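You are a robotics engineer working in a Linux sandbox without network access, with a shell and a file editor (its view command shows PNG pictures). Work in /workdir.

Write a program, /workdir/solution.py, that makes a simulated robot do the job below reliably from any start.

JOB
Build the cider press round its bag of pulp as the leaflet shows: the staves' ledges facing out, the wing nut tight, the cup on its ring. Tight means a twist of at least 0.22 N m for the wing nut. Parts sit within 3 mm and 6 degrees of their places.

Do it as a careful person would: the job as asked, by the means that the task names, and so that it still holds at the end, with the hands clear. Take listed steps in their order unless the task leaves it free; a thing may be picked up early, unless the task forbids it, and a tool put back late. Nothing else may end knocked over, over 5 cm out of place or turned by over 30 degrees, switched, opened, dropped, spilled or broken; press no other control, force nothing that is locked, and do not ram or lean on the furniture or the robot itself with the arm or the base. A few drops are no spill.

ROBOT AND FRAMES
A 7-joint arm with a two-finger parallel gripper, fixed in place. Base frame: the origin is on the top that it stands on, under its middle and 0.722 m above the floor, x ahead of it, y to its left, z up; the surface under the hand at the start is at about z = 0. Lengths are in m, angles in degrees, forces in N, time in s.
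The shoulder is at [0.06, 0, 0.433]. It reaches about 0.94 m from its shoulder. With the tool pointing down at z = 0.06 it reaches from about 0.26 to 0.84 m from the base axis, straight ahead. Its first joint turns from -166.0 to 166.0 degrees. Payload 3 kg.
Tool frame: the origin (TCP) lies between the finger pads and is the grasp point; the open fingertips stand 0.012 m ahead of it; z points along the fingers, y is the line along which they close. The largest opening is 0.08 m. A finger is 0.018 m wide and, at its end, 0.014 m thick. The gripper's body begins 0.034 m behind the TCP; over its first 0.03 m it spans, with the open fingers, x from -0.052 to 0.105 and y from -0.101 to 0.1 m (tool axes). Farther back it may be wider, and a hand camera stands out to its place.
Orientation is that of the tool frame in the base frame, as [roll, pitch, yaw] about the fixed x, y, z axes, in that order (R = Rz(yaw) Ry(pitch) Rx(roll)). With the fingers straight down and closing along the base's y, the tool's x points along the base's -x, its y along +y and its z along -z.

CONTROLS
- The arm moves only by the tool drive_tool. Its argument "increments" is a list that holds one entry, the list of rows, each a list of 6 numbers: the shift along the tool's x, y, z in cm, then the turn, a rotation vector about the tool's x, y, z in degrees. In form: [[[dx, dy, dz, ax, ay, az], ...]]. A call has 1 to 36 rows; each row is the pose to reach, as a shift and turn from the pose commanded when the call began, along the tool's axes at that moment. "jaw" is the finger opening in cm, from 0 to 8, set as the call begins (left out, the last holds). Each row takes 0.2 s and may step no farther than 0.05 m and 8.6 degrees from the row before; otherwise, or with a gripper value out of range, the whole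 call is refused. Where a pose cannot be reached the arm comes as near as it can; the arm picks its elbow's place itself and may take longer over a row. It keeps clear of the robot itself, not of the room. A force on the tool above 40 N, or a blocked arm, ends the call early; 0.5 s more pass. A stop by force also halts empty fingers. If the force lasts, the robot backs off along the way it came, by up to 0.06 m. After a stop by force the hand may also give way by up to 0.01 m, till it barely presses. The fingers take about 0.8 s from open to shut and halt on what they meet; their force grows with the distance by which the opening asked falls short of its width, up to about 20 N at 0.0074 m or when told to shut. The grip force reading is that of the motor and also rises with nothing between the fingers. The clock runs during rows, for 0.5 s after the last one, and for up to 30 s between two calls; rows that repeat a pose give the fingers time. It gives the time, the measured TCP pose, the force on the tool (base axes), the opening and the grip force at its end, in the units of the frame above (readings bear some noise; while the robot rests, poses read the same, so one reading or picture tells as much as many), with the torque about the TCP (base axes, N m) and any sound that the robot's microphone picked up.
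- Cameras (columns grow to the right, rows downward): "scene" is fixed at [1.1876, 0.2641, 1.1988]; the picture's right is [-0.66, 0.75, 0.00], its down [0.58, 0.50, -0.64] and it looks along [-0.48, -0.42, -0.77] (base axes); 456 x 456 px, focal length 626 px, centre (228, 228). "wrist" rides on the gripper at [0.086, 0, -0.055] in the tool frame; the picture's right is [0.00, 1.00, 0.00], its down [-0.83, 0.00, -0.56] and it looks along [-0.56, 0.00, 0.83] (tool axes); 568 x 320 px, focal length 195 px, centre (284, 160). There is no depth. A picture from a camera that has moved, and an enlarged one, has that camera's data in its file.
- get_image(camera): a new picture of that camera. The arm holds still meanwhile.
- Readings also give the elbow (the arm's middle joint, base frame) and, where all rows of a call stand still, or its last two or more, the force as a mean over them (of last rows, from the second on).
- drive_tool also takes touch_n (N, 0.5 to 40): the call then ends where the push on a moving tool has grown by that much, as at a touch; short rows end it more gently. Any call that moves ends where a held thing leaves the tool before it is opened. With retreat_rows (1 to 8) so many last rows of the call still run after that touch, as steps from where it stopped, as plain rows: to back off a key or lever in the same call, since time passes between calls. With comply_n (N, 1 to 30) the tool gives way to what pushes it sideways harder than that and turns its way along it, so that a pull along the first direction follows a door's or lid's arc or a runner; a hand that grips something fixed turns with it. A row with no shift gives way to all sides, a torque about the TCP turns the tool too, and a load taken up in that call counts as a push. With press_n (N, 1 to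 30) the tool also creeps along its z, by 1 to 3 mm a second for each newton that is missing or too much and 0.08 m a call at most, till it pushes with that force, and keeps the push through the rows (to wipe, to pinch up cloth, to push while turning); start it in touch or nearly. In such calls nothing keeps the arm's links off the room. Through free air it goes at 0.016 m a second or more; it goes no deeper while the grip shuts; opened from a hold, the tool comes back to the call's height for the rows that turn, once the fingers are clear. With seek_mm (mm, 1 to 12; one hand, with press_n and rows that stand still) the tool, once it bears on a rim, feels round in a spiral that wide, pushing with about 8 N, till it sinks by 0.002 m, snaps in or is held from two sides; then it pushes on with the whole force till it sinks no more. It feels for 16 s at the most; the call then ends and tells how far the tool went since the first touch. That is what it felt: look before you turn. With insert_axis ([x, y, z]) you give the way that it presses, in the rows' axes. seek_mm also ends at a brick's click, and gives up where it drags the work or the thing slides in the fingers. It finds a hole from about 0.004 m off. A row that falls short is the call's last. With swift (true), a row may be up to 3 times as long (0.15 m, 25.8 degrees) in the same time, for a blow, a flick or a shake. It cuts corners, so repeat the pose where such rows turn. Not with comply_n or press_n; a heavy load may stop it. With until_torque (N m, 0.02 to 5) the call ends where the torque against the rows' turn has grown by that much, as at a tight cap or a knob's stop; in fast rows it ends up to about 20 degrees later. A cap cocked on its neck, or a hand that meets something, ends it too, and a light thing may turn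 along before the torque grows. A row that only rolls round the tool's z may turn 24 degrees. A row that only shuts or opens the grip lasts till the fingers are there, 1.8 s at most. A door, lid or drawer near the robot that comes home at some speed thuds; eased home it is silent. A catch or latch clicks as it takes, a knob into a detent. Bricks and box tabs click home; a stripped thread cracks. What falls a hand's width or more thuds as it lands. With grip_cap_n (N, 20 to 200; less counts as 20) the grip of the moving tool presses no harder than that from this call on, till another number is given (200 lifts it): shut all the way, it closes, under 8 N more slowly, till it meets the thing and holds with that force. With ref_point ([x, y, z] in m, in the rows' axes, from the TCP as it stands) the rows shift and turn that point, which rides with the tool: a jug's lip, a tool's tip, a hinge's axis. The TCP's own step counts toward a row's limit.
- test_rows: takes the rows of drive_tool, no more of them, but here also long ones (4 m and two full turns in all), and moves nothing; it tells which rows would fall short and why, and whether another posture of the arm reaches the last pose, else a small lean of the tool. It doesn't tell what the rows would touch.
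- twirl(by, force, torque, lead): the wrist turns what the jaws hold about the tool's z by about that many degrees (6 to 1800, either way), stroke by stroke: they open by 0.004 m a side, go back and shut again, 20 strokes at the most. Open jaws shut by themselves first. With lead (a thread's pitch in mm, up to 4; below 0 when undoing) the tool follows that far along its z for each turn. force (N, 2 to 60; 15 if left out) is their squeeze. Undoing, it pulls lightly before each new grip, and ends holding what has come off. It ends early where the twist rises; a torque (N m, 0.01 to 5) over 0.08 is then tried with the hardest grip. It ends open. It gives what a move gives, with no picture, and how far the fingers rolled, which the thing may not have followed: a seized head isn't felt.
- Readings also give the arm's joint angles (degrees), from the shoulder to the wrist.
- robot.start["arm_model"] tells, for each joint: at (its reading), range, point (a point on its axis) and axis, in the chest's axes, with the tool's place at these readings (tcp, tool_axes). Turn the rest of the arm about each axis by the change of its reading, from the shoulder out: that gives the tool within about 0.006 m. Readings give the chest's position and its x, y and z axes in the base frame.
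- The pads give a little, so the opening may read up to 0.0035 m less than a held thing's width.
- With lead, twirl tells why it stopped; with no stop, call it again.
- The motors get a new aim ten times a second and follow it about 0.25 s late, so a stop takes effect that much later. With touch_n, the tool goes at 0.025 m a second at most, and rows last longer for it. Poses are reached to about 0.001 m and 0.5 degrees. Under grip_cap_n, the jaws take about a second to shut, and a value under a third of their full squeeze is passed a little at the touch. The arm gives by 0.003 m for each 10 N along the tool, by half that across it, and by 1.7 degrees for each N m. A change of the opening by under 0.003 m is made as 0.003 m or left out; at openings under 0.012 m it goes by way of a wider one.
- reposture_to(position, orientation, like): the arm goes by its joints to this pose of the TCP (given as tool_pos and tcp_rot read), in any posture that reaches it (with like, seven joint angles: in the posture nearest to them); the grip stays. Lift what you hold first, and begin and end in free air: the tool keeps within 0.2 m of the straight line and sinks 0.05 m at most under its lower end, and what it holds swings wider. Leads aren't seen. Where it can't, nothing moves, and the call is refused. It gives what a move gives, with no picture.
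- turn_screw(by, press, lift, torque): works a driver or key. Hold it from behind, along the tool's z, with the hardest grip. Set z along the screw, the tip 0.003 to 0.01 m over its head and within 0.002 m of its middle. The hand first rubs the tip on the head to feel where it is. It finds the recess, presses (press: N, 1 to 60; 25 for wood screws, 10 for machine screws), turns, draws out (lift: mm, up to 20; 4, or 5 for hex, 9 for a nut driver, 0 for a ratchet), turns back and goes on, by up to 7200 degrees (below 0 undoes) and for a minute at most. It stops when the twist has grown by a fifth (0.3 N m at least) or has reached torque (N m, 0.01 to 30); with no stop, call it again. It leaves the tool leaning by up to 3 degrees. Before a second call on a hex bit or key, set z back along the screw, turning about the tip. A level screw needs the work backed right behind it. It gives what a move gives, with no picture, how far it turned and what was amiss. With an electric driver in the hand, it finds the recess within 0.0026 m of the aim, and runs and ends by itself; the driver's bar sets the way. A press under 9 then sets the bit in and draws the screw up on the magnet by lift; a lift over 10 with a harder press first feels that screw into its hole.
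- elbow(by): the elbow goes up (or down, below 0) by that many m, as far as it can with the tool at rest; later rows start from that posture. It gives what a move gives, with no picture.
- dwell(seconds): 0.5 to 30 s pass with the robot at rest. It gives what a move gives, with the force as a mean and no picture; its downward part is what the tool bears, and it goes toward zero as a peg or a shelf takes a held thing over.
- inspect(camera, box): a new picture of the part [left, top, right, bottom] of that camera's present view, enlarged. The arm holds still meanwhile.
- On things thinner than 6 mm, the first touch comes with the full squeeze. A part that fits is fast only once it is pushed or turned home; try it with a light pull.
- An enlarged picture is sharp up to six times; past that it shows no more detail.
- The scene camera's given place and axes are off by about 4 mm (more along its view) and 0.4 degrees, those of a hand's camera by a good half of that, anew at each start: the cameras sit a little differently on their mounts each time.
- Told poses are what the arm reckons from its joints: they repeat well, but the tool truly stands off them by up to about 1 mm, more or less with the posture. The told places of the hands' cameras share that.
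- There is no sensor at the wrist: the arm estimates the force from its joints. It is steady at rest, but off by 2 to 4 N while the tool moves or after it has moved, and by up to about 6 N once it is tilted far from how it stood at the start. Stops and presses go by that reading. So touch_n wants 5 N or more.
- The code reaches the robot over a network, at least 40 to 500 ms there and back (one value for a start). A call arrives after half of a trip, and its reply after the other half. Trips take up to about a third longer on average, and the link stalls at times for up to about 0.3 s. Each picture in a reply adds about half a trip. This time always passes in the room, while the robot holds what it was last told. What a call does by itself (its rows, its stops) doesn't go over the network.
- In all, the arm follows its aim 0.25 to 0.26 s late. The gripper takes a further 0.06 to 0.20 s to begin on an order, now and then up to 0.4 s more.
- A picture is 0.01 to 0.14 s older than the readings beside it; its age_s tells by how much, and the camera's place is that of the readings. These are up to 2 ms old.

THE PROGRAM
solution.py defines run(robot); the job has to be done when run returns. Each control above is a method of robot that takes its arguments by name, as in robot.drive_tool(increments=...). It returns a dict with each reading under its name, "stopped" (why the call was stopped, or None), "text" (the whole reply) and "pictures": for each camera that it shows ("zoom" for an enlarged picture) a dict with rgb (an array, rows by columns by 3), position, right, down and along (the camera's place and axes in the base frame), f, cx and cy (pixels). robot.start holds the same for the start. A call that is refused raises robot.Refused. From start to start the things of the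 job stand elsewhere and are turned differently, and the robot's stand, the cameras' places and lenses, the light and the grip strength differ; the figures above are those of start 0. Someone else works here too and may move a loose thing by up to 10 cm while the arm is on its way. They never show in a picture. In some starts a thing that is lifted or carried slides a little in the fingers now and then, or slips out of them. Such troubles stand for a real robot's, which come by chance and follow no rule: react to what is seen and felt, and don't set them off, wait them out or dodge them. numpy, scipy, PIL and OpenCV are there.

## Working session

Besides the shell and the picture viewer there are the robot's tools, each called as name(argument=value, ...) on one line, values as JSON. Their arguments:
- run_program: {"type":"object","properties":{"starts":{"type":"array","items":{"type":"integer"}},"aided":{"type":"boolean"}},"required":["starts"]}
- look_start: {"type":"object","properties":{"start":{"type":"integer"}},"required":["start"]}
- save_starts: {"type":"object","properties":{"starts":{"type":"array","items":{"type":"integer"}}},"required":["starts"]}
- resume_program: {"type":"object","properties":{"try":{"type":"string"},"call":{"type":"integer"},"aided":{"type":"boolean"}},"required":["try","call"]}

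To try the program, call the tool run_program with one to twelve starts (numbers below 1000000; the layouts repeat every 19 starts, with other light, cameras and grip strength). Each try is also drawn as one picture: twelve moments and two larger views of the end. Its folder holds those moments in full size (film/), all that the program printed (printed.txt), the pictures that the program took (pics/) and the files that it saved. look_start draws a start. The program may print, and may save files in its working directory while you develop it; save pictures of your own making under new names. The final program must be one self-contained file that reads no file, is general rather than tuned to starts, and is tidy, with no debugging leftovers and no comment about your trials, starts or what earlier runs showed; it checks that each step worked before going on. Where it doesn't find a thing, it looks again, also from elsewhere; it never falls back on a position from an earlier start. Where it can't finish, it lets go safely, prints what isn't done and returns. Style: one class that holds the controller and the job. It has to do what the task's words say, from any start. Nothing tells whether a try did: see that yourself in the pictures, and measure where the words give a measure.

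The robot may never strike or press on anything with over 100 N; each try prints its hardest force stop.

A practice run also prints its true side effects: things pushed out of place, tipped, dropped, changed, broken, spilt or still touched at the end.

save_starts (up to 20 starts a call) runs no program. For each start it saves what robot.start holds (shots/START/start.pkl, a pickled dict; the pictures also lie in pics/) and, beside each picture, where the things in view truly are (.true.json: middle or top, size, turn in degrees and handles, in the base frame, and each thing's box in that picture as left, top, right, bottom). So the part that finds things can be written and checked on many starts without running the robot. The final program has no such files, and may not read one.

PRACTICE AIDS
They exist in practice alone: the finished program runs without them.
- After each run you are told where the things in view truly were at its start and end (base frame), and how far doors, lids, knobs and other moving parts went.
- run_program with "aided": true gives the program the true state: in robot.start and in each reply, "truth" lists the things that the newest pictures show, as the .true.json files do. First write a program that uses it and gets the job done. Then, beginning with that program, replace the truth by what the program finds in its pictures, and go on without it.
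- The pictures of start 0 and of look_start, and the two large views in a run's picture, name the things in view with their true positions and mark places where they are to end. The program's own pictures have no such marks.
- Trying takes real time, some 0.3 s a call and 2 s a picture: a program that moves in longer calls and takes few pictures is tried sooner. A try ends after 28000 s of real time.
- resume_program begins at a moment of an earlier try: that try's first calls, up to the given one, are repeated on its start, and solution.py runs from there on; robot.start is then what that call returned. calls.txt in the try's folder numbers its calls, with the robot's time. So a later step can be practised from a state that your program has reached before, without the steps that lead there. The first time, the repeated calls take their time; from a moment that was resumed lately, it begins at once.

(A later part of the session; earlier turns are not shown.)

```bash
cd /workdir; sed -n 246,292p dev/p8_job.py; cat dev/p7_plan.py
```

```text
    def drag(self, move):
        """Drags a part over the ground with the fingertips pressed on its top."""
        thing = move.thing
        start = self.approach(thing, move.tools[0], move.opening, move.joints[0])
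        thing.lost, self.shunned = True, [*self.shunned, start]
        if self.feel(shift(z=-0.005) @ start, 0.002) > 0.012 or not self.stopped:
            raise Mishap(f"the fingers did not come down on a {thing.name} as they should")
        tools = [self.aim @ inverse(move.tools[0]) @ tool for tool in move.tools]
        self.move(*tools[1:], stride=0.004, swing=3, press_n=10)
        log("  dragged", self.stopped, self.force)
        self.above, thing.pose = self.aim @ shift(z=-0.08), self.aim @ inverse(tools[0]) @ thing.pose
        self.move(shift(z=0.006) @ self.aim, self.above, stride=0.015)
        self.confirm(thing)

    def release(self, drop):
        """Lets go of the part and draws the hand back."""
        part, self.held = self.held, None
        part.pose, self.above = self.tool @ self.hold, self.aim @ shift(z=-drop.back)
        self.jaws(drop.opening)
        self.move(self.aim @ shift(z=-0.03), stride=0.006)
        self.move(self.above)

    def set_down(self, drop):
        """Stands the held part on a free spot."""
        part, way = self.held, drop.way
        self.move(*[at @ inverse(self.hold) for at in [*way[:-1], shift(z=0.02) @ way[-1]][:len(way)]], stride=0.015)
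        self.feel(shift(z=0.004) @ way[-1] @ inverse(self.hold), 0.004, 8)
        self.feel(shift(z=-0.004) @ way[-1] @ inverse(self.hold), force=5)
        self.release(drop)
        self.confirm(part)

    def over(self, place):
        """The tool's pose that has the held part at a pose in the stand's frame."""
        return self.stand.pose @ place @ inverse(self.hold)

    def line_up(self, place):
        """Brings the held part to a pose in the stand's frame, by what the camera sees of both."""
        for attempt in range(5):
            self.move(pose(RUN_UP) @ self.over(place), stride=0.012)
            self.move(self.over(place), stride=0.003, rest=1)
            self.measure_held()
            self.measure_stand()
            error = twist_between(self.stand.pose @ place, self.held.pose)
            log("  line up", 1000 * error[:3], np.degrees(error[3:]))
            if np.linalg.norm(error[:2]) < (0.5 + 0.1 * attempt) * MM and np.linalg.norm(error[3:]) < np.radians(1):
                return


    # ------------------------------------------------------------ choosing grips

    def station(self, name, ways, grip, clutter, seated):
        """How the hand can serve a part at the end of one of its ways: come or go open, go or come loaded."""
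        tool = ways[0][-1] @ grip.pose
        if tool[2, 2] > -0.45 or not clears_part(name, grip):
            return None
        least, options = self.caution * (1.3 if seated else 2.5) * MM, []
        for play in (0.002, 0.004) if seated else (0.0035, 0.006, 0.01):
            opening = min(grip.width + 2 * play, 0.08)
            room = self.hand_room(tool, opening, clutter, 70)
            if room < least:
                break
            options.append((0.006 / room + (0.002 if seated else 0.006) / play, opening, room))
        if not options or not len(self.postures(tool)):
            return None
        cost, opening, room = min(options)
        cost += 2 * (1 + tool[2, 2]) + 2 * (seated and name == "stave" and grip.pose[0, 0] < 0)
        for rank, way in enumerate(ways):
            parts = [twisted(a, twist_between(a, b) * share) for a, b in zip(way, way[1:]) for share in (0, 0.4, 0.7, 0.9)]
            if any(self.hand_room(at @ grip.pose, grip.width, clutter) < least for at in parts):
                continue
            if name != "cup" and seated or self.lifts_clear(name, parts, way[-1], clutter):
                for back in (0.1, 0.06):
                    joints = self.reach(clutter, tool @ shift(z=-back), tool, *[at @ grip.pose for at in way[-2::-1]])
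                    if joints is not None:
                        cost += self.strain(joints).max() + 0.3 * rank + 5 * (0.1 - back)
                        return Record(way=way, opening=opening, room=room, back=back, joints=joints, cost=cost)
        return None

    def reach(self, clutter, *tools):
        """The easiest postures that take the tool through those poses, from the first in free air."""
        shunned = any(np.less(gap(tool, other), (0.02, 12)).all() for tool in tools for other in self.shunned)
        if not shunned and self.air(tools[0][None], clutter)[0] > 0.01 * self.caution - 0.014:
            joints = self.postures(*tools)
            for row in joints[:len(joints) * 3 // 4 + 1:len(joints) // 16 + 1]:
                if self.arm_room(row, clutter).min() > 0.01 * self.caution:
                    return row
        return None

    def lifts_clear(self, name, poses, rest, clutter):
        least = min(clearance(SHAPES[name], rest, clutter) - MM, 0.004)
        return all(clearance(SHAPES[name], at, clutter) >= least for at in poses)

    def ways_to(self, at, grip):
        """Ways by which a loose part can come down to that pose, or be lifted from it."""
        back = -(at @ grip.pose)[:3, 2] * (X + Y)
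        raised = [[shift(z=height) @ at, at] for height in (0.13, 0.07)]
        return raised + [[pose(0.1 * back + 0.09 * Z) @ at, pose(0.05 * back + 0.012 * Z) @ at, shift(z=0.008) @ at, at]]

    def served(self, name, site, grip, clutter):
        key = (site.pose @ grip.pose + 1).round(4).tobytes()
        if key not in site.stations:
            site.stations[key] = self.station(name, site.ways or self.ways_to(site.pose, grip), grip, clutter, bool(site.seat))
        return site.stations[key]

    def best_move(self, name, start, goals, clutter):
        """The best grip and ways to take a part from its start to one of the goals."""
        best, tried = None, 0
        for grip in grips_for(name):
            if best and (tried > 30 or grip.cost + 2 > best.cost):
                break
            if goals[0].seat and not grip.final:
                continue
            pick = self.served(name, start, grip, clutter)
            for goal in goals if pick else ():
                if best and grip.cost + pick.cost + 0.9 > best.cost:
                    break
                drop = self.served(name, goal, grip, clutter)
                if drop and (not best or grip.cost + pick.cost + drop.cost < best.cost):
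                    best = Record(grip=grip, pick=pick, drop=drop, goal=goal, cost=grip.cost + pick.cost + drop.cost)
            tried += bool(pick and best)
        return best

    def chain(self, name, start, levels, clutter):
        """The first of the moves that take a part through one site of each level, with the cost of the worst."""
        stages = levels[0]
        while stages:
            move = self.best_move(name, start, stages, clutter)
            if not move or len(levels) == 1:
                return move
            after = self.chain(name, move.goal, levels[1:], clutter)
            if after and after.pick.cost < 5:
                move.cost = max(move.cost, after.cost)
                return move
            stages = [stage for stage in stages if stage.stations is not move.goal.stations]
        return None

    def free_spot(self, thing, clutter):
        """A level, handy place with room all round, to set a part down and grip it anew."""
        spots = lattice(self.mat.pose @ shift(0, 0.1), 0.46, 0.33, 0.02).reshape(-1, 3)
        border = 0.1 if thing.name == "hoop" else 0.06
        spots = spots[ground(self.mat, spots, border) == ground(self.mat, spots, -border)]
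        spots[:, 2] = ground(self.mat, spots)
        near, near_tall = (cKDTree(clutter.marks[:2, clutter.marks[2] > height].T).query(spots[:, :2])[0] for height in (-1, 0.06))
        room = np.minimum(np.minimum(near, near_tall - 0.05), 0.12)
        reach = np.linalg.norm((spots - SHOULDER)[:, :2], axis=1)
        merit = room - 2 * np.maximum(border + 0.01 - room, 0) - 3 * (reach - 0.52) ** 2
        return spots[np.argmax(merit + self.random.normal(0, 0.005 / self.caution, len(spots)))]

    def stages(self, thing, seat, spot, attitude):
        """Sites for the part at that spot, at all turns."""
        rest, stations = resting(thing.shape, attitude), {}
        if thing.name in ROUND and abs(attitude[2, 2]) > 0.7:
            return [site(pose(spot) @ rest @ twin, stations=stations) for twin in seat.twins]
        return [site(pose(spot) @ turn(Z, yaw) @ rest) for yaw in range(0, 360, 30)]

    def seats(self, seat):
        """Sites for a part in its seat, each way round that it fits."""
        stand, stations = self.stand.pose, {}
        return [site(stand @ seat.pose @ twin, [[stand @ at @ twin for at in way] for way in seat.ways], seat, stations)
                for twin in seat.twins]

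    def plan_drop(self, goal, seat):
        """How to put the part down as it lies in the fingers: at the goal if that can be done, else on a free spot."""
        part, clutter = self.held, self.clutter()
        grip = Record(pose=inverse(self.hold), width=self.grip.width, clear=True)
        choices = [self.seats(seat) if goal.seat else [site(goal.pose)]] if goal else []
        for attitude in (UPRIGHT, squared(part.pose)) * 3:
            choices.append(self.stages(part, seat, self.free_spot(part, clutter), attitude))
        for sites, self.caution in product(choices, (1.0, 0.6, 0.3)):
            drops = [Record(**vars(drop), goal=place) for place in sites
                     for drop in [self.station(part.name, place.ways or self.ways_to(place.pose, grip), grip, clutter,
                                               bool(place.seat))] if drop]
            for drop in sorted(drops, key=lambda d: d.cost + np.abs(d.joints[-1] - self.joints).max() / 300)[:2]:
                if self.route(self.joints, drop.joints[-1], clutter):
                    return drop
        raise Impasse(f"there is nowhere to put the {part.name} down")

    def plan(self, things, seat, last=None):
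        """The next move toward filling the seat, and the part that it is for.

        A part goes straight to the seat if it can, else by way of free spots, else it is first tipped up or dragged clear.
        What the last move was meant to make possible is tried first.
        """
        name, rounds = seat.name, [(things, caution, (0, 1, 1, 2)) for caution in (1.0, 0.6, 0.3)]
        if last and last.goal and not last.goal.seat:
            rounds = [([last.thing], caution, (0, 1, 1)[:2 * last.depth - 1]) for caution in (1.0, 0.6)] + rounds
        elif last and not last.goal:
            rounds = [([last.thing], caution, (0, 1, 1, 2)) for caution in (1.0, 0.6)] + rounds
        for parts, self.caution, depths in rounds:
            seats, clutter = self.seats(seat), self.clutter(*parts)
            easiest = min((grip.cost + drop.cost for grip in grips_for(name) if grip.final for goal in seats[:4]
                           for drop in [self.served(name, goal, grip, clutter)] if drop), default=None)
            if easiest is None:
                continue
            starts = [(thing, site(thing.pose), self.clutter(thing)) for thing in parts]
            options = []
            for depth, (thing, start, clutter) in product(depths, starts):
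                spot, attitudes = self.free_spot(thing, clutter), [squared(thing.pose), UPRIGHT][2 - depth:]
                levels = [self.stages(thing, seat, spot, attitude) for attitude in attitudes]
                move = self.chain(name, start, [*levels, seats], clutter)
                if move:
                    move.thing, move.depth, move.cost = thing, depth, move.cost + 2.5 * depth
                    options.append(move)
                    if move.cost < easiest + 5 + 2.5 * depth:
                        break
            if options:
                return min(options, key=lambda option: option.cost)
            for thing, _, clutter in starts:
                move = self.plan_tip(thing, clutter) or parts is things and self.plan_drag(thing, clutter)
                if move:
                    return move
        raise Impasse(f"there is no way to bring a {name} to its place")

    def plan_tip(self, thing, clutter):
        """A move that sets an overturned part down at such a lean that it falls toward upright when let go."""
        shape, start, spot = thing.shape, site(thing.pose), self.free_spot(thing, clutter)
        leans = () if thing.name == "stave" else range(10, int(angle(thing.pose[:3, 2], Z)) - 20, 5)
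        for lean, axis in product(leans, (Y, -Y, X, -X)):
            rests = [resting(shape, turn(axis, lean + more)) for more in (-5, 0, 7)]
            if np.diff([carry(rest, shape.skin.mean(0))[2] for rest in rests]).min() > 0:
                sites = [site(pose(spot + 0.004 * Z) @ turn(Z, yaw) @ rests[1]) for yaw in range(0, 360, 30)]
                move = self.best_move(thing.name, start, sites, clutter)
                if move:
                    move.thing, move.depth = thing, 1
                    return move
        return None

    def cramp(self, name, at, clutter):
        """A rough measure of how much stands in the way of the plainest grips on a part at that pose."""
        grips = [grip for grip in grips_for(name) if at[2, :3] @ grip.pose[:3, 2] < -0.85]
        counts = [np.sum(gaps_to(hand_shape(round(grip.width / MM) + 8, 70), at @ grip.pose, clutter.marks) < 0.008)
                  for grip in grips[::len(grips) // 14 + 1]]
        return np.sqrt(min(counts, default=0)) + 40 * max(0.28 - np.linalg.norm((at[:3, 3] - SHOULDER)[:2]), 0)

    def slides(self, name, at, clutter):
        """The free ways for a part over the ground, as lists of motions, each with whether it turns."""
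        middle, corners = carry(at, SHAPES[name].centre), SHAPES[name].corners
        level = ground(self.mat, middle)
        for toward, speed, twist in product(range(0, 360, 30), (0.015, 0.005), (0,) if name in ROUND else (0, -12, 12)):
            motions = []
            for k in range(9 if twist or speed > 0.01 else 0):
                motion = pose(middle + k * speed * heading(toward)) @ turn(Z, k * twist) @ pose(-middle)
                if (ground(self.mat, carry(motion, middle), -0.01) < level * (k > 0)
                        or ground(self.mat, carry(motion @ at, corners)).max() > ground(self.mat, carry(at, corners)).max()
                        or not self.lifts_clear(name, [motion @ at], at, clutter)):
                    break
                motions.append(motion)
            yield motions, bool(twist)

    def settled(self, name, at, clutter):
        """The pose, or the level one that a leaning part takes there if nothing props it up any more."""
        shape, middle = SHAPES[name], carry(at, SHAPES[name].centre)
        rest = pose(middle * (X + Y) + ground(self.mat, middle) * Z) @ resting(shape, squared(at))
        propped = gap(at, rest)[1] < 2 or on_brink(make_thing(name, rest), self.mat) or clearance(shape, rest, clutter) < 0
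        return at if propped else rest

    def drags(self, name, at, clutter):
        """The drags that the arm can make, each with the best hold for it."""
        holds = []
        for tool, opening, firm in presses(name, at, int(1000 / self.caution ** 2), self.random):
            room = self.hand_room(tool, opening, clutter, 70)
            joints = self.reach(clutter, tool @ shift(z=-0.08), tool) if room > 0.004 * self.caution and len(holds) < 150 else None
            if joints is not None:
                holds.append((0.01 / room + self.strain(joints).max() + 3 * (1 + tool[2, 2]) - firm, tool, opening, firm))
        holds.sort(key=lambda hold: hold[0])
        for motions, turns in self.slides(name, at, clutter):
            done = 1
            for _, tool, opening, _ in [hold for hold in holds if hold[3] or not turns][:25]:
                tools = list(takewhile(lambda t: self.hand_room(t, opening, clutter, 70) > 0.004 * self.caution,
                                       (motion @ tool for motion in motions)))
                joints = None
                while len(tools) > done and joints is None:
                    joints = self.reach(clutter, tool @ shift(z=-0.08), tool, tools[len(tools) // 2], tools[-1])
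                    tools = tools[:-2] if joints is None else tools
                for k in range(done, len(tools)):
                    end = self.settled(name, motions[k] @ at, clutter)
                    yield Record(goal=None, tools=tools[:k + 1], opening=opening, end=end, joints=joints)
                done = max(done, len(tools))
                if done >= len(motions):
                    break

    def plan_drag(self, thing, clutter):
        """The first of the drags that bring a cramped part to where it can be gripped."""
        name, untried = thing.name, [(0, thing.pose, None)]
        for _ in range(5):
            if not untried:
                break
            _, at, first = untried.pop(0)
            options = [(self.cramp(name, drag.end, clutter) + 0.2 * len(drag.tools)
                        + on_brink(make_thing(name, drag.end), self.mat), drag.end, first or drag)
                       for drag in self.drags(name, at, clutter)]
            for _, end, drag in sorted(options, key=lambda option: option[0])[:25]:
                picks = (self.served(name, site(end), grip, clutter) for grip in grips_for(name)[::3])
                if any(pick and pick.cost < 4 / self.caution for pick in picks):
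                    drag.thing = thing
                    return drag
            untried = sorted([option for option in untried + options if np.greater(gap(option[1], at), (0.025, 20)).any()],
                             key=lambda option: option[0])
        return None
```

```bash
cd /workdir; cat dev/p6_control.py
```

```text
# ---------------------------------------------------------------- the controller and the job

RUN_UP = np.array([1.5, 1.5, 5]) * MM
PECKS = [(0, 0), (0, 0), (1.2, 0), (-1.2, 0), (0, 1), (0, -1), (2.4, 0), (-2.4, 0), (1.2, 1), (-1.2, -1), (1.2, -1), (-1.2, 1)]
PITCH, STROKE, TIGHT = 1.6 * MM, (-80, 100), 0.45
Mishap, Impasse = InterruptedError, LookupError


class CiderPress:
    """Drives the robot through the leaflet's steps."""

    def __init__(self, robot):
        self.robot = robot
        self.random = np.random.default_rng(0)
        self.limits = np.array(robot.start["arm_model"]["range"]).T
        self.mount = np.eye(4)
        self.things = [make_thing("pedestal", np.eye(4))]
        self.focal = robot.start["pictures"]["wrist"]["f"]
        self.caution, self.shunned, self.tight = 1.0, [], False
        self.mat = self.stand = self.footing = None
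        self.held = self.hold = self.known_hold = self.grip = None
        self.opening = robot.start["width"]
        self.note(robot.start)
        self.aim = self.above = self.tool

    # ------------------------------------------------------------ moving

    def note(self, reply):
        self.tool = pose(reply["tool_pos"], Rotation.from_euler("xyz", reply["tcp_rot"], degrees=True).as_matrix())
        self.joints = np.array(reply["joint angles"])
        self.force, self.torque = np.array(reply["ft_force"]), np.array(reply["ft_torque"])
        self.width = reply["width"]
        self.stopped = reply["stopped"]
        self.reply = reply
        log_stop(self)
        if self.held and self.width < max(self.grip.width - 0.005, 0.3 * self.grip.width):
            part, self.held, self.aim = self.held, None, self.tool
            part.pose, part.last, part.lost = NOWHERE, self.tool @ self.hold, True
            raise Mishap(f"the {part.name} slipped out of the fingers")

    def rows(self, poses):
        twists = [twist_between(np.eye(4), inverse(self.aim) @ p) for p in poses]
        return [[np.r_[100 * t[:3], np.degrees(t[3:])].round(4).tolist() for t in twists]]

    def move(self, *targets, stride=0.025, swing=7.0, rest=0, **options):
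        """Moves the tool in straight lines. Only a move that feels its way (options) may be stopped."""
        poses = [self.aim]
        for target in targets:
            start = poses[-1]
            distance, degrees = gap(start, target)
            count = int(max(distance / stride, degrees / swing)) + 1
            poses += [twisted(start, twist_between(start, target) * (k + 1) / count) for k in range(count)]
        poses = poses[1:] + poses[-1:] * rest
        while poses:
            part, poses = poses[:36], poses[36:]
            self.note(self.robot.drive_tool(increments=self.rows(part), **options))
            distance, degrees = gap(self.tool, part[-1])
            if self.stopped or distance > 0.008 or degrees > 4:
                self.aim = self.tool
                if options:
                    return
                self.shunned.append(poses[-1] if poses else part[-1])
                raise Mishap(f"the hand did not get where it was to go: {self.stopped}")
            self.aim = part[-1]

    def jaws(self, opening, **options):
        self.opening = min(opening, 0.08)
        self.move(self.aim, jaw=round(100 * self.opening, 3), **options)

    def travel(self, joints):
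        """Takes the arm to that posture through free air."""
        clutter = self.clutter()
        route = self.route(self.joints, joints, clutter)
        if route is None:
            self.shunned.append(link_poses(joints)[7])
            raise Mishap("no free way for the arm")
        for posture in route:
            self.swing_to(posture)

    def swing_to(self, joints, splits=2):
        """Goes to the posture by the joints, in stages where the tool's path would bulge or sag."""
        places = link_poses(np.linspace(self.joints, joints, 9))[:, 7, :3, 3]
        bulge = np.linalg.norm(places - np.linspace(places[0], places[-1], 9), axis=1).max()
        if bulge > 0.14 or places[:, 2].min() < places[[0, -1], 2].min() - 0.03:
            self.swing_to((self.joints + joints) / 2, splits)
            self.swing_to(joints, splits)
            return
        target = link_poses(joints)[7]
        angles, self.above = Rotation.from_matrix(target[:3, :3]).as_euler("xyz", degrees=True), None
        try:
            reply = self.robot.reposture_to(position=target[:3, 3].tolist(), orientation=angles.tolist(), like=joints.tolist())
        except self.robot.Refused:
            log("refused", self.joints, joints, splits)
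            if splits:
                self.swing_to((self.joints + joints) / 2, splits - 1)
                self.swing_to(joints, splits - 1)
            else:
                self.move(*link_poses(np.linspace(self.joints, joints, 6))[1:, 7], stride=0.015, swing=5)
                self.above = self.aim
            return
        self.note(reply)
        log_swing(self, joints)
        arrived = not self.stopped and gap(self.tool, target)[0] < 0.01
        self.aim = self.above = target if arrived else self.tool
        if not arrived:
            self.shunned.append(target)
            raise Mishap(f"the arm was stopped on its way: {self.stopped}")

    # ------------------------------------------------------------ room for the arm and the hand

    def others(self, *skipped):
        return [t for t in self.things if t is not self.held and not any(t is s for s in skipped)]

    def clutter(self, *skipped):
        return make_clutter(self.others(*skipped))

    def floor(self, points):
        """Height up to which the room under the points counts as taken."""
        return ground(self.mat, points, 0.004) if self.mat else np.full(points.shape[:-1], 0.29)

    def room(self, centres, sizes, clutter):
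        """The least free space round a set of balls (..., ball, 3)."""
        above = centres[..., 2] - self.floor(centres)
        return (np.minimum(clutter.tree.query(centres, distance_upper_bound=0.15)[0], above) - sizes).min(-1)

    def arm_room(self, joints, clutter):
        """Free space round the arm's links, and between the hand and the arm."""
        frames = link_poses(joints)
        balls = arm_balls(frames)
        hand = np.einsum("nij,kj->nki", frames[:, 7, :3, :3], HAND_BALLS[:, :3]) + frames[:, None, 7, :3, 3]
        outer, sizes = np.concatenate([balls[:, 10:], hand], 1), np.r_[BALL_SIZE[10:], HAND_BALLS[:, 3]]
        column = np.clip(outer[..., 2:], 0.1, SHOULDER[2]) * Z + SHOULDER * (X + Y)
        girth = np.interp(outer[..., 2], (0.12, 0.2), (0.078, 0.06))
        to_column = (np.linalg.norm(outer - column, axis=2) - girth - sizes).min(1)
        to_arm = np.linalg.norm(outer[:, :, None] - balls[:, None, :4], axis=3) - BALL_SIZE[:4] - sizes[:, None]
        to_wrist = np.linalg.norm(hand[:, :, None] - balls[:, None, 7:11], axis=3) - BALL_SIZE[7:11] - HAND_BALLS[:, 3:]
        to_itself = np.minimum(to_column, to_arm.min((1, 2))) - 0.014 * self.caution
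        return np.minimum.reduce([self.room(balls, BALL_SIZE, clutter), to_itself, to_wrist.min((1, 2)) + 0.02])

    def air(self, tools, clutter):
        """Free space round the hand, and what it carries, at tool poses on its way."""
        balls = HAND_BALLS
        if self.held:
            points = carry(self.hold, self.held.shape.marks)
            balls = np.r_[balls, np.c_[points, np.full(len(points), 0.006)]]
        centres = np.einsum("nij,kj->nki", tools[:, :3, :3], balls[:, :3]) + tools[:, None, :3, 3]
        return self.room(centres, balls[:, 3], clutter)

    def hand_room(self, tool, opening, clutter, sweep=0):
        """Free space round the hand's true shape, up to 0.02 m. The fingertips may go near the ground."""
        hand = hand_shape(round(opening / MM), sweep)
        corners = carry(tool, hand.corners)
        height = corners[:, 2] - self.floor(corners)
        least = min(0.02, np.where(hand.corners[:, 2] > 0, 8 * (height - 0.7 * MM), height).min())
        return least if least < 0 else clearance(hand, tool, clutter, least)

    def strain(self, joints):
        """How awkward postures are: near the joints' ends, stretched, or with the elbow aside."""
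        spare = np.minimum(joints - self.limits[0], self.limits[1] - joints)
        return (np.sum(np.maximum(1 - spare / 25, 0) ** 2, -1) + np.maximum(1 - joints[..., 3] / 55, 0) ** 2 * 3
                + (np.maximum(joints[..., 3] - 152, 0) / 8) ** 2 + (joints[..., 2] / 110) ** 2 + (joints[..., 4] / 200) ** 2)

    def postures(self, *tools):
        """The rows of postures that take the tool through those poses, the easiest first."""
        joints = np.stack([solve_arm(tool, ROLLS).reshape(-1, 7) for tool in tools], 1)
        valid = ((joints > self.limits[0] + 4) & (joints < self.limits[1] - 4)).all((1, 2)) & (joints[..., 3] > 36).all(1)
        joints = joints[valid & (np.abs(np.diff(joints, axis=1)) < 50).all((1, 2))]
        return joints[np.argsort(self.strain(joints).max(1))]

    def freedom(self, joints, clutter):
        """Free space round the arm, the hand and its load in each posture."""
        return np.minimum(self.air(link_poses(joints)[:, 7], clutter), self.arm_room(joints, clutter) + 0.012)

    def free_stretch(self, start, end, ends, clutter):
        """How far a line of postures keeps its height and its distance, or at least gains them near the route's ends."""
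        joints = np.linspace(start, end, int(np.abs(end - start).max() / 2) + 3)
        places = link_poses(joints)[:, 7, :3, 3]
        gone = np.linalg.norm(places[:, None] - ends.places, axis=2)
        needed = np.minimum(ends.margin, (ends.freedom - 0.003 + 0.1 * gone).min(1))
        lowest = np.minimum(0.18, (ends.places[:, 2] - 0.01 + 0.3 * gone).min(1))
        blocked = np.flatnonzero((self.freedom(joints, clutter) < needed) | (places[:, 2] < lowest))
        return joints[max(blocked[0] - 3, 0)] if len(blocked) else end

    def raised(self, joints, height, scatter=0.0):
        """The posture most like that one with the tool higher up and nearer to a handy reach; the tool leans if it must."""
        tool = link_poses(joints)[7]
        out = (tool[:3, 3] - SHOULDER) * (X + Y)
        step = np.clip(0.45 - np.linalg.norm(out), -height, height) * unit(out) / 2 + self.random.normal(height * Z, scatter)
        options = self.postures(pose(step) @ tool)[:, 0]
        costs = np.abs(options - joints).max(1) + 10 * self.strain(options)
        if costs.min(initial=np.inf) < 75:
            return options[costs.argmin()]
        rates = link_poses(joints + np.eye(7)[:4])[:, 7, :3, 3] - tool[:3, 3]
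        return np.clip(joints + np.r_[np.linalg.lstsq(rates.T, step, 0.1)[0], 0, 0, 0], *(self.limits + DETOUR_MARGINS))

    def route(self, start, end, clutter):
        """The postures by which to go to the end: by way of raised ones, or else as two trees of them find."""
        both = np.array([start, end])
        ends = Record(places=link_poses(both)[:, 7, :3, 3], freedom=self.freedom(both, clutter))
        trees = [[start]], [[end]]

        def grow(tree, aim):
            path = min(tree, key=lambda path: np.linalg.norm((path[-1] - aim) * JOINT_WEIGHTS))
            tree.append([*path, self.free_stretch(path[-1], aim, ends, clutter)])
            return tree[-1][-1]

        for attempt in range(400):
            side, ends.margin = attempt % 2, np.interp(attempt, (40, 250), (0.022, 0.011))
            if attempt < 7 or attempt % 6 < 2:
                aim = self.raised(both[side], 0.07 * (1 + (attempt - 1) // 2 % 3), 0.06 * (attempt > 6)) if attempt else start
            else:
                near = trees[side][self.random.integers(len(trees[side]))][-1]
                toward = (both[1 - side] - near) * self.random.random((16, 7)) + self.random.normal(0, 30, (16, 7))
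                aims = np.clip(near + toward * self.random.uniform(0.2, 1), *(self.limits + DETOUR_MARGINS))
                aim = aims[np.argmax(np.minimum(self.freedom(aims, clutter), 0.07))]
            aim = grow(trees[side], aim)
            if grow(trees[1 - side], aim) is aim:
                path, route = [*trees[0][-1], *trees[1][-1][-2::-1]], []
                while len(path) > 1:
                    path = path[next((k for k in range(len(path) - 1, 1, -1)
                                      if self.free_stretch(path[0], path[k], ends, clutter) is path[k]), 1):]
                    route.append(path[0])
                return route
        return None

    # ------------------------------------------------------------ looking

    def snap(self, points=None, margin=0.01):
        """A picture by the hand's camera, enlarged to the points, or to all above the fingers."""
        box_ = np.array([93, 0, 475, 215])
        if points is not None:
            camera = Record(pose=self.tool @ CAMERA @ self.mount, f=self.focal, centre=WRIST_SIZE / 2)
            pixels = project(camera, points)
            pad = margin * camera.f / np.linalg.norm(points - camera.pose[:3, 3], axis=1).min()
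            low, high = np.clip([pixels.min(0) - pad, pixels.max(0) + pad], 0, WRIST_SIZE)
            half = WRIST_SIZE * np.clip(((high - low) / WRIST_SIZE).max(), 1 / 6, 1) / 2
            middle = np.clip((low + high) / 2, half, WRIST_SIZE - half)
            box_ = np.r_[middle - half, middle + half]
        picture = self.robot.inspect(camera="wrist", box=np.round(box_).astype(int).tolist())["pictures"]["zoom"]
        view = make_view(picture, self.mount)
        self.aim = self.tool = view.tool = view.told @ inverse(CAMERA)
        view.blockers = [Record(shape=finger_shape(round(self.width / MM)), pose=view.tool)]
        return view

    def face(self, point, eyes, merit=None):
        """Takes the camera to the best of the eyes that it can reach, looking at the point."""
        clutter, options = self.clutter(), []
        for k, eye in enumerate(eyes):
            along = unit(point - eye)
            side = unit(np.cross(along, [0.6, 0.8, 0.01]))
            frame = pose(eye, np.c_[side, np.cross(along, side), along])
            tools = np.array([frame @ turn(Z, roll) @ inverse(SIGHT) for roll in range(0, 360, 30)])
            for tool in tools[self.air(tools, clutter) > 0.02]:
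                joints = self.postures(tool)[:12, 0]
                if len(joints):
                    cost = self.strain(joints) + np.abs(joints - self.joints).max(1) / 70
                    options.append((cost.min() - (0 if merit is None else merit[k]), joints[cost.argmin()]))
        for _, joints in sorted(options, key=lambda option: option[0])[:40]:
            if self.arm_room(joints[None], clutter)[0] > 0.02 and self.route(self.joints, joints, clutter):
                try:
                    self.travel(joints)
                    return True
                except Mishap as mishap:
                    print(f"Setback: {mishap}.")
        return False

    def survey_spots(self):
        """Points of the table to look at: those on or near the mat as the scene camera shows it."""
        spots = np.array([(x, y, 0) for x in np.arange(-0.3, 0.95, 0.2) for y in np.arange(-0.9, 0.95, 0.2)])
        reach = np.linalg.norm(spots[:, :2] - SHOULDER[:2], axis=1)
        spots = spots[(reach > 0.13) & (reach < 0.9)]
        scene = make_view(self.robot.start["pictures"]["scene"])
        cells = np.stack([*np.meshgrid(np.arange(-0.5, 1.2, 0.01), np.arange(-1.2, 1.2, 0.01)), np.zeros((240, 170))], -1)
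        green = is_green(sample(scene, cells)) & in_frame(scene, cells) & (np.linalg.norm(cells, axis=2) < 1.1)
        green = cv2.morphologyEx(green.astype(np.uint8), cv2.MORPH_OPEN, np.ones((5, 5)))
        if green.sum() > 1000:
            spots = spots[cKDTree(cells[green > 0]).query(spots)[0] < 0.19]
        return spots

    def survey(self, scatter=0.0):
        """Pictures of the whole table from above."""
        views, spots = [], [spot + self.random.normal(0, scatter, 3) * (X + Y) for spot in self.survey_spots()]
        while spots:
            here = (self.tool @ CAMERA)[:3, 3]
            spot = spots.pop(int(np.argmin([np.linalg.norm((s - here)[:2]) + 0.3 * np.radians(bearing(s - SHOULDER))
                                            for s in spots])))
            outward = unit((spot - SHOULDER) * (X + Y))
            aside = np.array([0, -0.1, 0.1, -0.2, 0.2, 0.3])
            if self.face(spot, [spot + 0.45 * Z + a * outward for a in aside], -6 * np.abs(aside)):
                views.append(self.snap())
        return views
```

```bash
cd /workdir; cat dev/p4_shapes.py dev/p4b_grips.py
```

```text
# ---------------------------------------------------------------- the things, drawn in mm

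def around(solids, count):
    return [carry(turn(Z, 360 * k / count), solid) for k in range(count) for solid in solids]


def stand_shape():
    socket = [box(68, 71, -20, 20, 65, 83), box(50.7, 53.4, -16.7, 16.7, 65, 83),
              box(53.4, 68, 16.7, 20, 65, 83), box(53.4, 68, -20, -16.7, 65, 83)]
    spout = [box(80, 106, -12.1, 12.1, 61.5, 65), box(84, 106, 9.2, 12.1, 65, 73), box(84, 106, -12.1, -9.2, 65, 73)]
    return make_shape([box(-95, 150, -88, 88, 0, 15.8), lathe((86.2, 58), (86.2, 65), sides=48),
                       *tube(82.1, 86.2, 65, 76.2, 48, skip=1), *spout, *around(socket, 8)],
                      [lathe((62, 15), (62, 58)), lathe((46, 65), (50, 80), (50, 139), (45, 147)),
                       lathe((6, 147), (6, 219), (4, 222), sides=12)], circles=[(117, 18.3, 28.5, 1)])


def mat_shape():
    """The green mat with the rack and the leaflet that stand on it."""
    ribs = [box(162 + 66 * k, 203 + 66 * k, y - 3.3, y + 3.3, 9, 25) for k in range(4) for y in (136, 157.4, 204, 225.4)]
    leaflet = [(x, y, z) for x in (-410, 11) for y, z in ((-62, 13), (-218, 285), (-221, 283), (-65, 9))]
    easel = [(x, y, z) for x in (-410, 11) for y, z in ((-70, 9), (-259, 9), (-215, 270))]
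    return make_shape([box(-469, 469, -259, 259, 0, 9), *ribs, leaflet], [easel], piece=12, grain=7, above=11)


def stave_shape():
    tongue = [(x, y, z) for y in (-15.9, 15.9)
              for x, z in ((-6.5, 83), (1.7, 83), (1.7, 101), (-0.8, 105), (-5.2, 105), (-6.5, 103.5))]
    return make_shape([box(-6.5, 6.5, -15.9, 15.9, 0, 83), np.array(tongue)], grain=3)


def nut_shape():
    wing = [carry(shift(z=16.5) @ turn(Y, 90), lathe((5.6, 14), (5.6, 48), sides=16)),
            carry(shift(54, 0, 16.5), lathe((4.2, -9), (9, -4), (9, 4), (4.2, 9), sides=16))]
    return make_shape([lathe((15, 0), (15, 26)), *around(wing, 2)],
                      circles=[(0, 26, 6.3, 1), (0, 0, 6.3, -1)], piece=5)


SHAPES = {
    "mat": mat_shape(),
    "stand": stand_shape(),
    "stave": stave_shape(),
    "hoop": make_shape([*tube(65.3, 68.5, 0, 16, 48), *around([box(68.5, 90, -7, 7, 0, 16)], 2)]),
    "half plate": make_shape([lathe((51.2, 0), (51.2, 11), sides=20, start=-82.2, end=82.2),
                              box(19, 33, -35.5, 35.5, 11, 28)]),
    "block": make_shape([box(-43, 43, -10, 10, 0, 20)]),
    "disc": make_shape([lathe((28, 0), (28, 12))], circles=[(0, 12, 6.9, 1), (0, 0, 6.9, -1)]),
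    "wing nut": nut_shape(),
    "ring": make_shape([lathe((28.7, -0.9), (28.7, -0.7), sides=48)], circles=[(0, -0.7, 27.3, 1)], piece=4),
    "cup": make_shape([lathe((24, 1.3), (26.1, 33.6)), lathe((26.8, 33.6), (26.8, 36.6))], [lathe((22, 0), (22, 1.3))],
                      circles=[(0, 36.5, 23.1, 1)]),
    "pedestal": make_shape([], [box(-200, 147, -122, 222, 58, 100), lathe((100, 0), (100, 58)),
                                carry(shift(-165, 180), lathe((45, 100), (35, 1200), sides=12))], grain=8),
}


MAT_SIZE = np.array([0.938, 0.518])
MAT_HEIGHT = 0.009
NOWHERE = shift(z=-1)
TRAY = np.r_[lathe((88, 60), (88, 80)), [(0, 0, 222)]] * MM


def make_thing(name, at):
    return Record(name=name, shape=SHAPES[name], pose=at, bevel=0.1 * MM, seat=None, lost=at is NOWHERE, last=None)


def corners_of(thing):
    return carry(thing.pose, thing.shape.corners)


def middle_of(thing):
    return carry(thing.pose, thing.shape.centre)


def fingers(opening):
    inner = opening / 2
    return around([box(-9, 9, inner, inner + 14, -7, 12),
                   np.r_[box(-9, 9, inner + 2, inner + 14, -7, -7), box(-10.5, 10.5, inner + 2, inner + 27, -35, -24)]], 2)


@lru_cache(maxsize=None)
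def finger_shape(opening):
    """What the fingers hide from the hand's camera, with some margin."""
    return make_shape([], [(solid[:, None] + box(-1.5, 1.5, -0.5, 0.5, -1.5, 1.5)).reshape(-1, 3)
                           for solid in fingers(opening)], grain=25)


@lru_cache(maxsize=None)
def hand_shape(opening, sweep=0):
    """The hand in the tool frame, its fingers that many mm apart, with the room that it sweeps in backing off."""
    body = np.r_[box(-18, 18, -96, 96, -33, -33), box(-21, 21, -105, 105, -45, -45), box(-32, 32, -105, 105, -112, -100)]
    camera = np.array([(92 + x, y, -63 + z) for y in (-16, 16) for x, z in ((20, -3), (3, 20), (-20, 3), (-3, -20))])
    bracket = np.r_[box(20, 20, -9, 9, -100, -86), box(85, 85, -9, 9, -74, -58)]
    flange = np.r_[lathe((48, -155), (48, -108), sides=10), box(-27, 27, -96, -96, -155, -108)]
    solids = [*fingers(opening), body, box(-53, -30, -17, 17, -80, -42), camera, bracket, flange]
    return make_shape([], [np.r_[solid, solid - sweep * Z] for solid in solids], grain=200)


# Balls that cover the hand on its way: centre in the tool frame (mm), radius (mm).
HAND_BALLS = np.array([*[(0, y, -2, 24) for y in (-40, -14, 14, 40)],
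                       *[(0, y, z, 36) for y in (-80, -40, 0, 40, 80) for z in (-52, -92)],
                       (-38, 0, -62, 30), (92, 0, -63, 25), (55, 0, -80, 22), (0, -55, -130, 52)]) * MM
CAMERA = shift(0.0856, 0, -0.0537) @ turn(Y, -34.2) @ turn(Z, 90)
SIGHT = pose(CAMERA[:3, 3]) @ turn(Y, -19)
ROLLS = np.arange(-204.0, 116.0, 6.0)
DETOUR_MARGINS = np.array([[6, 50, 6, 6, 6, 6, 6], [-6, -6, -6, -16, -6, -6, -6]])
JOINT_WEIGHTS = np.array([1, 1, 0.7, 0.8, 0.5, 0.5, 0.25])
WRIST_SIZE = np.array([568, 320])


# ---------------------------------------------------------------- grips and places, in mm

PAD_POINTS = np.array([(x, 0, z) for x in np.arange(-7.5, 8) for z in np.arange(-6, 11.5)])
ALL_ROUND, FROM_ABOVE = range(-180, 180, 10), range(-60, 61, 10)
ROUND = ("disc", "cup")


def pinches(frame, width, faces, xs, zs, tilts, final=()):
    """Grips that close along the frame's y on faces (x0, x1, z0, z1), with the TCP at each x and z.

    The hand leans by the tilt toward the frame's x. Only at the final tilts may it put a part in its seat.
    """
    grips, faces = [], np.array(faces)[:, None]
    frame = pose(frame[:3, 3] * MM, frame[:3, :3])
    for tilt, roll in product(tilts, (0, 180)):
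        axes = turn(Y, tilt) @ turn(X, 180) @ turn(Z, roll)
        for x, z in product(xs, zs):
            pad = (carry(axes, PAD_POINTS) + (x, 0, z))[:, [0, 2]]
            contact = pad[((pad >= faces[..., [0, 2]]) & (pad < faces[..., [1, 3]])).all(2).any(0)]
            firmness = np.linalg.norm(contact.std(0)) if len(contact) > 5 else 0
            if firmness > 2 and len(contact) > 7 * min(np.ptp(faces[0, 0, :2]), 7):
                grips.append(Record(pose=frame @ shift(x * MM, 0, z * MM) @ axes, width=width * MM,
                                    contact=carry(frame, MM * np.insert(contact.mean(0), 1, 0)),
                                    final=tilt in final, clear=None, cost=(7 / firmness) ** 2 / (1 + (width > 45))))
    return grips


def round_pinches(width, height, zs, yaws, final=()):
    return [grip for yaw in yaws for grip in pinches(turn(Z, yaw), width, [(-0.5, 0.5, 0, height)], [0], zs, FROM_ABOVE, final)]


@lru_cache(maxsize=None)
def grips_for(name):
    """All grips on a part, the firmest and best balanced first."""
    if name == "stave":
        side, back = [(-6.5, 6.5, 0, 83), (-6.5, 1.7, 83, 103)], [(-15.9, 15.9, 0, 83)]
        grips = [*pinches(np.eye(4), 31.8, side, (-2, 1.5, 7), (90, 97), FROM_ABOVE, range(0, 51)),
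                 *pinches(np.eye(4), 31.8, side, (8.5, 10, 11.5), (72, 78), range(0, 61, 10), range(0, 51)),
                 *pinches(np.eye(4), 31.8, side, (-9.5, -7, 0, 7, 9.5), (70, 50, 25), ALL_ROUND, range(0, 51)),
                 *pinches(np.eye(4), 31.8, side, (-13, -11.5, 11.5, 13), [48], ALL_ROUND),
                 *pinches(shift(-2.4) @ turn(Z, 90), 8.2, [(-15.9, 15.9, 83, 101)], (-8, 0, 8), (97, 101), ALL_ROUND),
                 *pinches(turn(Z, 90), 13, back, (-10, 0, 10), (70, 50, 25), ALL_ROUND)]
    elif name == "hoop":
        grips = [*[grip for yaw in (0, 180) for grip in
                   pinches(turn(Z, yaw), 14, [(68.5, 90, 0, 16)], (80, 83), (14, 17), FROM_ABOVE, range(-30, 31))],
                 *[grip for yaw in (30, 60, 90, 120, 150) for side in (0, 180) for grip in
                   pinches(turn(Z, yaw + side) @ shift(66.9) @ turn(Z, 90), 5.0, [(-9, 9, 0, 16)], [0], (14, 17), (-20, 0, 20))]]
    elif name == "half plate":
        rib, across = [(-35.5, 35.5, 11, 28)], shift(26) @ turn(Z, 90)
        grips = [*pinches(across, 14, rib, (-22, -20, 20, 22), (30, 31.5, 33, 34.5), FROM_ABOVE, FROM_ABOVE),
                 *pinches(across, 14, rib, (-28, 0, 28), (25, 28), FROM_ABOVE),
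                 *pinches(shift(26), 71, [(-7, 7, 11, 28)], [0], (27, 30), FROM_ABOVE),
                 *pinches(shift(26), 71, [(-7, 7, 11, 28)], (-13, -11, 8, 11), (21.5, 24), (-90, -80, 70, 80, 90)),
                 *pinches(shift(29.1) @ turn(Z, 90), 44.2, [(-3, 3, 0, 11)], [0], (-4, -1), range(120, 241, 10))]
    elif name == "block":
        grips = pinches(np.eye(4), 20, [(-43, 43, 0, 20)], (-34, -26, -20, 0, 20, 26, 34), (15, 18, 21), FROM_ABOVE, FROM_ABOVE)
    elif name == "disc":
        grips = round_pinches(56, 12, (13.5, 15, 16.5), range(0, 180, 20), range(-40, 41))
    elif name == "cup":
        grips = [*round_pinches(52, 36, (26, 32, 38), range(0, 180, 20), FROM_ABOVE),
                 *pinches(np.eye(4), 50.5, [(-0.5, 0.5, 0, 33)], [0], (10, 20), range(80, 281, 10))]
        for yaw, tilt in product(range(0, 360, 20), range(-25, 26, 5)):
            wall = turn(Z, yaw) @ shift(23.5) @ turn(Z, 90)
            for grip in pinches(wall, 5.6, [(-9, 9, 0, 36)], [tilt / 8], [37], [tilt], [tilt]):
                grips.append(grip)
                grip.cost, grip.clear = grip.cost + 4, True
    else:
        grips = [*round_pinches(30, 26, [20], [0], [0]), *round_pinches(30, 26, [16], [0]), *round_pinches(30, 26, (16, 20), (-25, 25)),
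                 *pinches(turn(Z, 90), 30, [(-0.5, 0.5, 0, 10)], (-7, 0, 7), (-2, 0.5), range(70, 291, 10))]
    middle = SHAPES[name].core.mean(0)
    for grip in grips:
        grip.cost += np.linalg.norm(grip.contact - middle) / 0.05
    return sorted(grips, key=lambda grip: grip.cost)


@lru_cache(maxsize=None)
def lone_part(name):
    return make_clutter([make_thing(name, np.eye(4))])


def clears_part(name, grip):
    """Whether the hand can come into that grip without meeting the part itself."""
    if grip.clear is None:
        hand = hand_shape(round(grip.width / MM) + 5, 60)
        grip.clear = clearance(hand, grip.pose, lone_part(name)) > 0.8 * MM
    return grip.clear


def seat(name, yaw, place, symmetry, *ways, end=0):
    """Where a part belongs in the stand's frame, and the ways to where it is let go as offsets from that place."""
    def at(offset):
        return turn(Z, yaw) @ pose(np.add(place, offset) * MM)

    return Record(name=name, pose=at(0), ways=[[at(offset) for offset in [*way, end]] for way in ways],
                  twins=[turn(Z, a) for a in range(0, 360, symmetry)])


LEAFLET = [
    *[seat("stave", yaw, (60.7, 0, 65.5), 360, [(3, 0, 112), (0, 0, 22)], [(22, 0, 45), (0, 0, 22)])
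      for yaw in (0, 90, 180, 270, 45, 135, 225, 315)],
    seat("hoop", 0, (0, 0, 148.5), 180, [(0, 0, 90), (0, 0, 28)]),
    *[seat("half plate", yaw, (0.3, 0, 146.3), 360, [(4.5, 0, 60), (0.4, 0, 29)]) for yaw in (0, 180)],
    *[seat("block", yaw, (0, 18, 173.7), 180, [(0, 5, 55), (0, 2.5, 8)], end=(0, 2.5, 0)) for yaw in (0, 180)],
    seat("disc", 0, (0, 0, 194), 20, [(0, 0, 60), (0, 0, 33)]),
    seat("wing nut", 0, (0, 0, 216), 30, [(0, 0, 44), (0, 0, 11)]),
    seat("cup", 0, (117, 0, 18.5), 5, *[[far * heading(side) + 70 * Z, near * heading(side) + 3.5 * Z, 3.5 * Z]
                                        for near, far, sides in ((32, 45, (0, -30, 30)), (34, 60, (-55, 55)), (46, 78, (-77, 77)))
                                        for side in sides]),
]


def site(at, ways=None, seat=None, stations=None):
    """A pose at which a part lies or is to lie, with what is known of how the hand can serve it there."""
    return Record(pose=at, ways=ways, seat=seat, stations={} if stations is None else stations)


def squared(at):
    """The attitude, turned by the least that brings one of its axes upright."""
    up = at[:3, np.abs(at[2, :3]).argmax()]
    return pose(axes=Rotation.align_vectors([Z * np.sign(up[2])], [up])[0].as_matrix() @ at[:3, :3])


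def presses(name, at, count, rng):
    """Ways to press on a part's top and so drag it: tool pose, opening and whether it can turn the part.

    First come those with both fingertips far apart, then that many by chance with one.
    """
    corners = SHAPES[name].corners
    heights = carry(squared(at) if gap(squared(at), at)[1] < 25 else at, corners)[:, 2]
    top = carry(at, corners[heights > heights.max() - 2 * MM])
    middle, axes = top.mean(0), np.linalg.svd(top - top.mean(0))[2][:2]
    size = np.ptp(top @ axes.T, axis=0)
    for tilt, yaw in product(range(-40, 41, 10), () if name in ROUND else (90, 270)):
        attitude = turn(Z, bearing(axes[0]) + yaw) @ turn(Y, tilt) @ turn(X, 180)
        yield pose(middle) @ attitude @ shift(-0.009 * np.sign(tilt), 0, -0.012), np.clip(size[0] - 0.036, 0.012, 0.05), True
    for opening in rng.choice([0, 0.04, 0.08], count):
        attitude = turn(heading(rng.uniform(0, 360)), rng.uniform(0, 45)) @ turn(Z, rng.uniform(0, 360)) @ turn(X, 180)
        tips = carry(attitude, hand_shape(round(opening / MM)).corners)
        tips = tips[tips[:, 2] < tips[:, 2].min() + 0.0003]
        place = middle + (rng.uniform(-1, 1, 2) * np.clip(size / 2 - 0.007, 0, 0.014 if name in ROUND else 0.03)) @ axes
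        yield pose(place - tips.mean(0)) @ attitude, opening, False


def misfit(seat, place, at):
    """Distance and angle by which the seat's part at that pose is off the place; the nut may be anywhere on its thread."""
    off = inverse(place) @ at
    slip = carry(off, SHAPES[seat.name].centre) - SHAPES[seat.name].centre
    distance = np.linalg.norm(slip * ((0.5, 0.5, 0.05) if seat.name == "wing nut" else (1, 1, 0.7)))
    return distance, angle(off[:3, 2], Z) if len(seat.twins) > 2 else min(gap(off, twin)[1] for twin in seat.twins)
```

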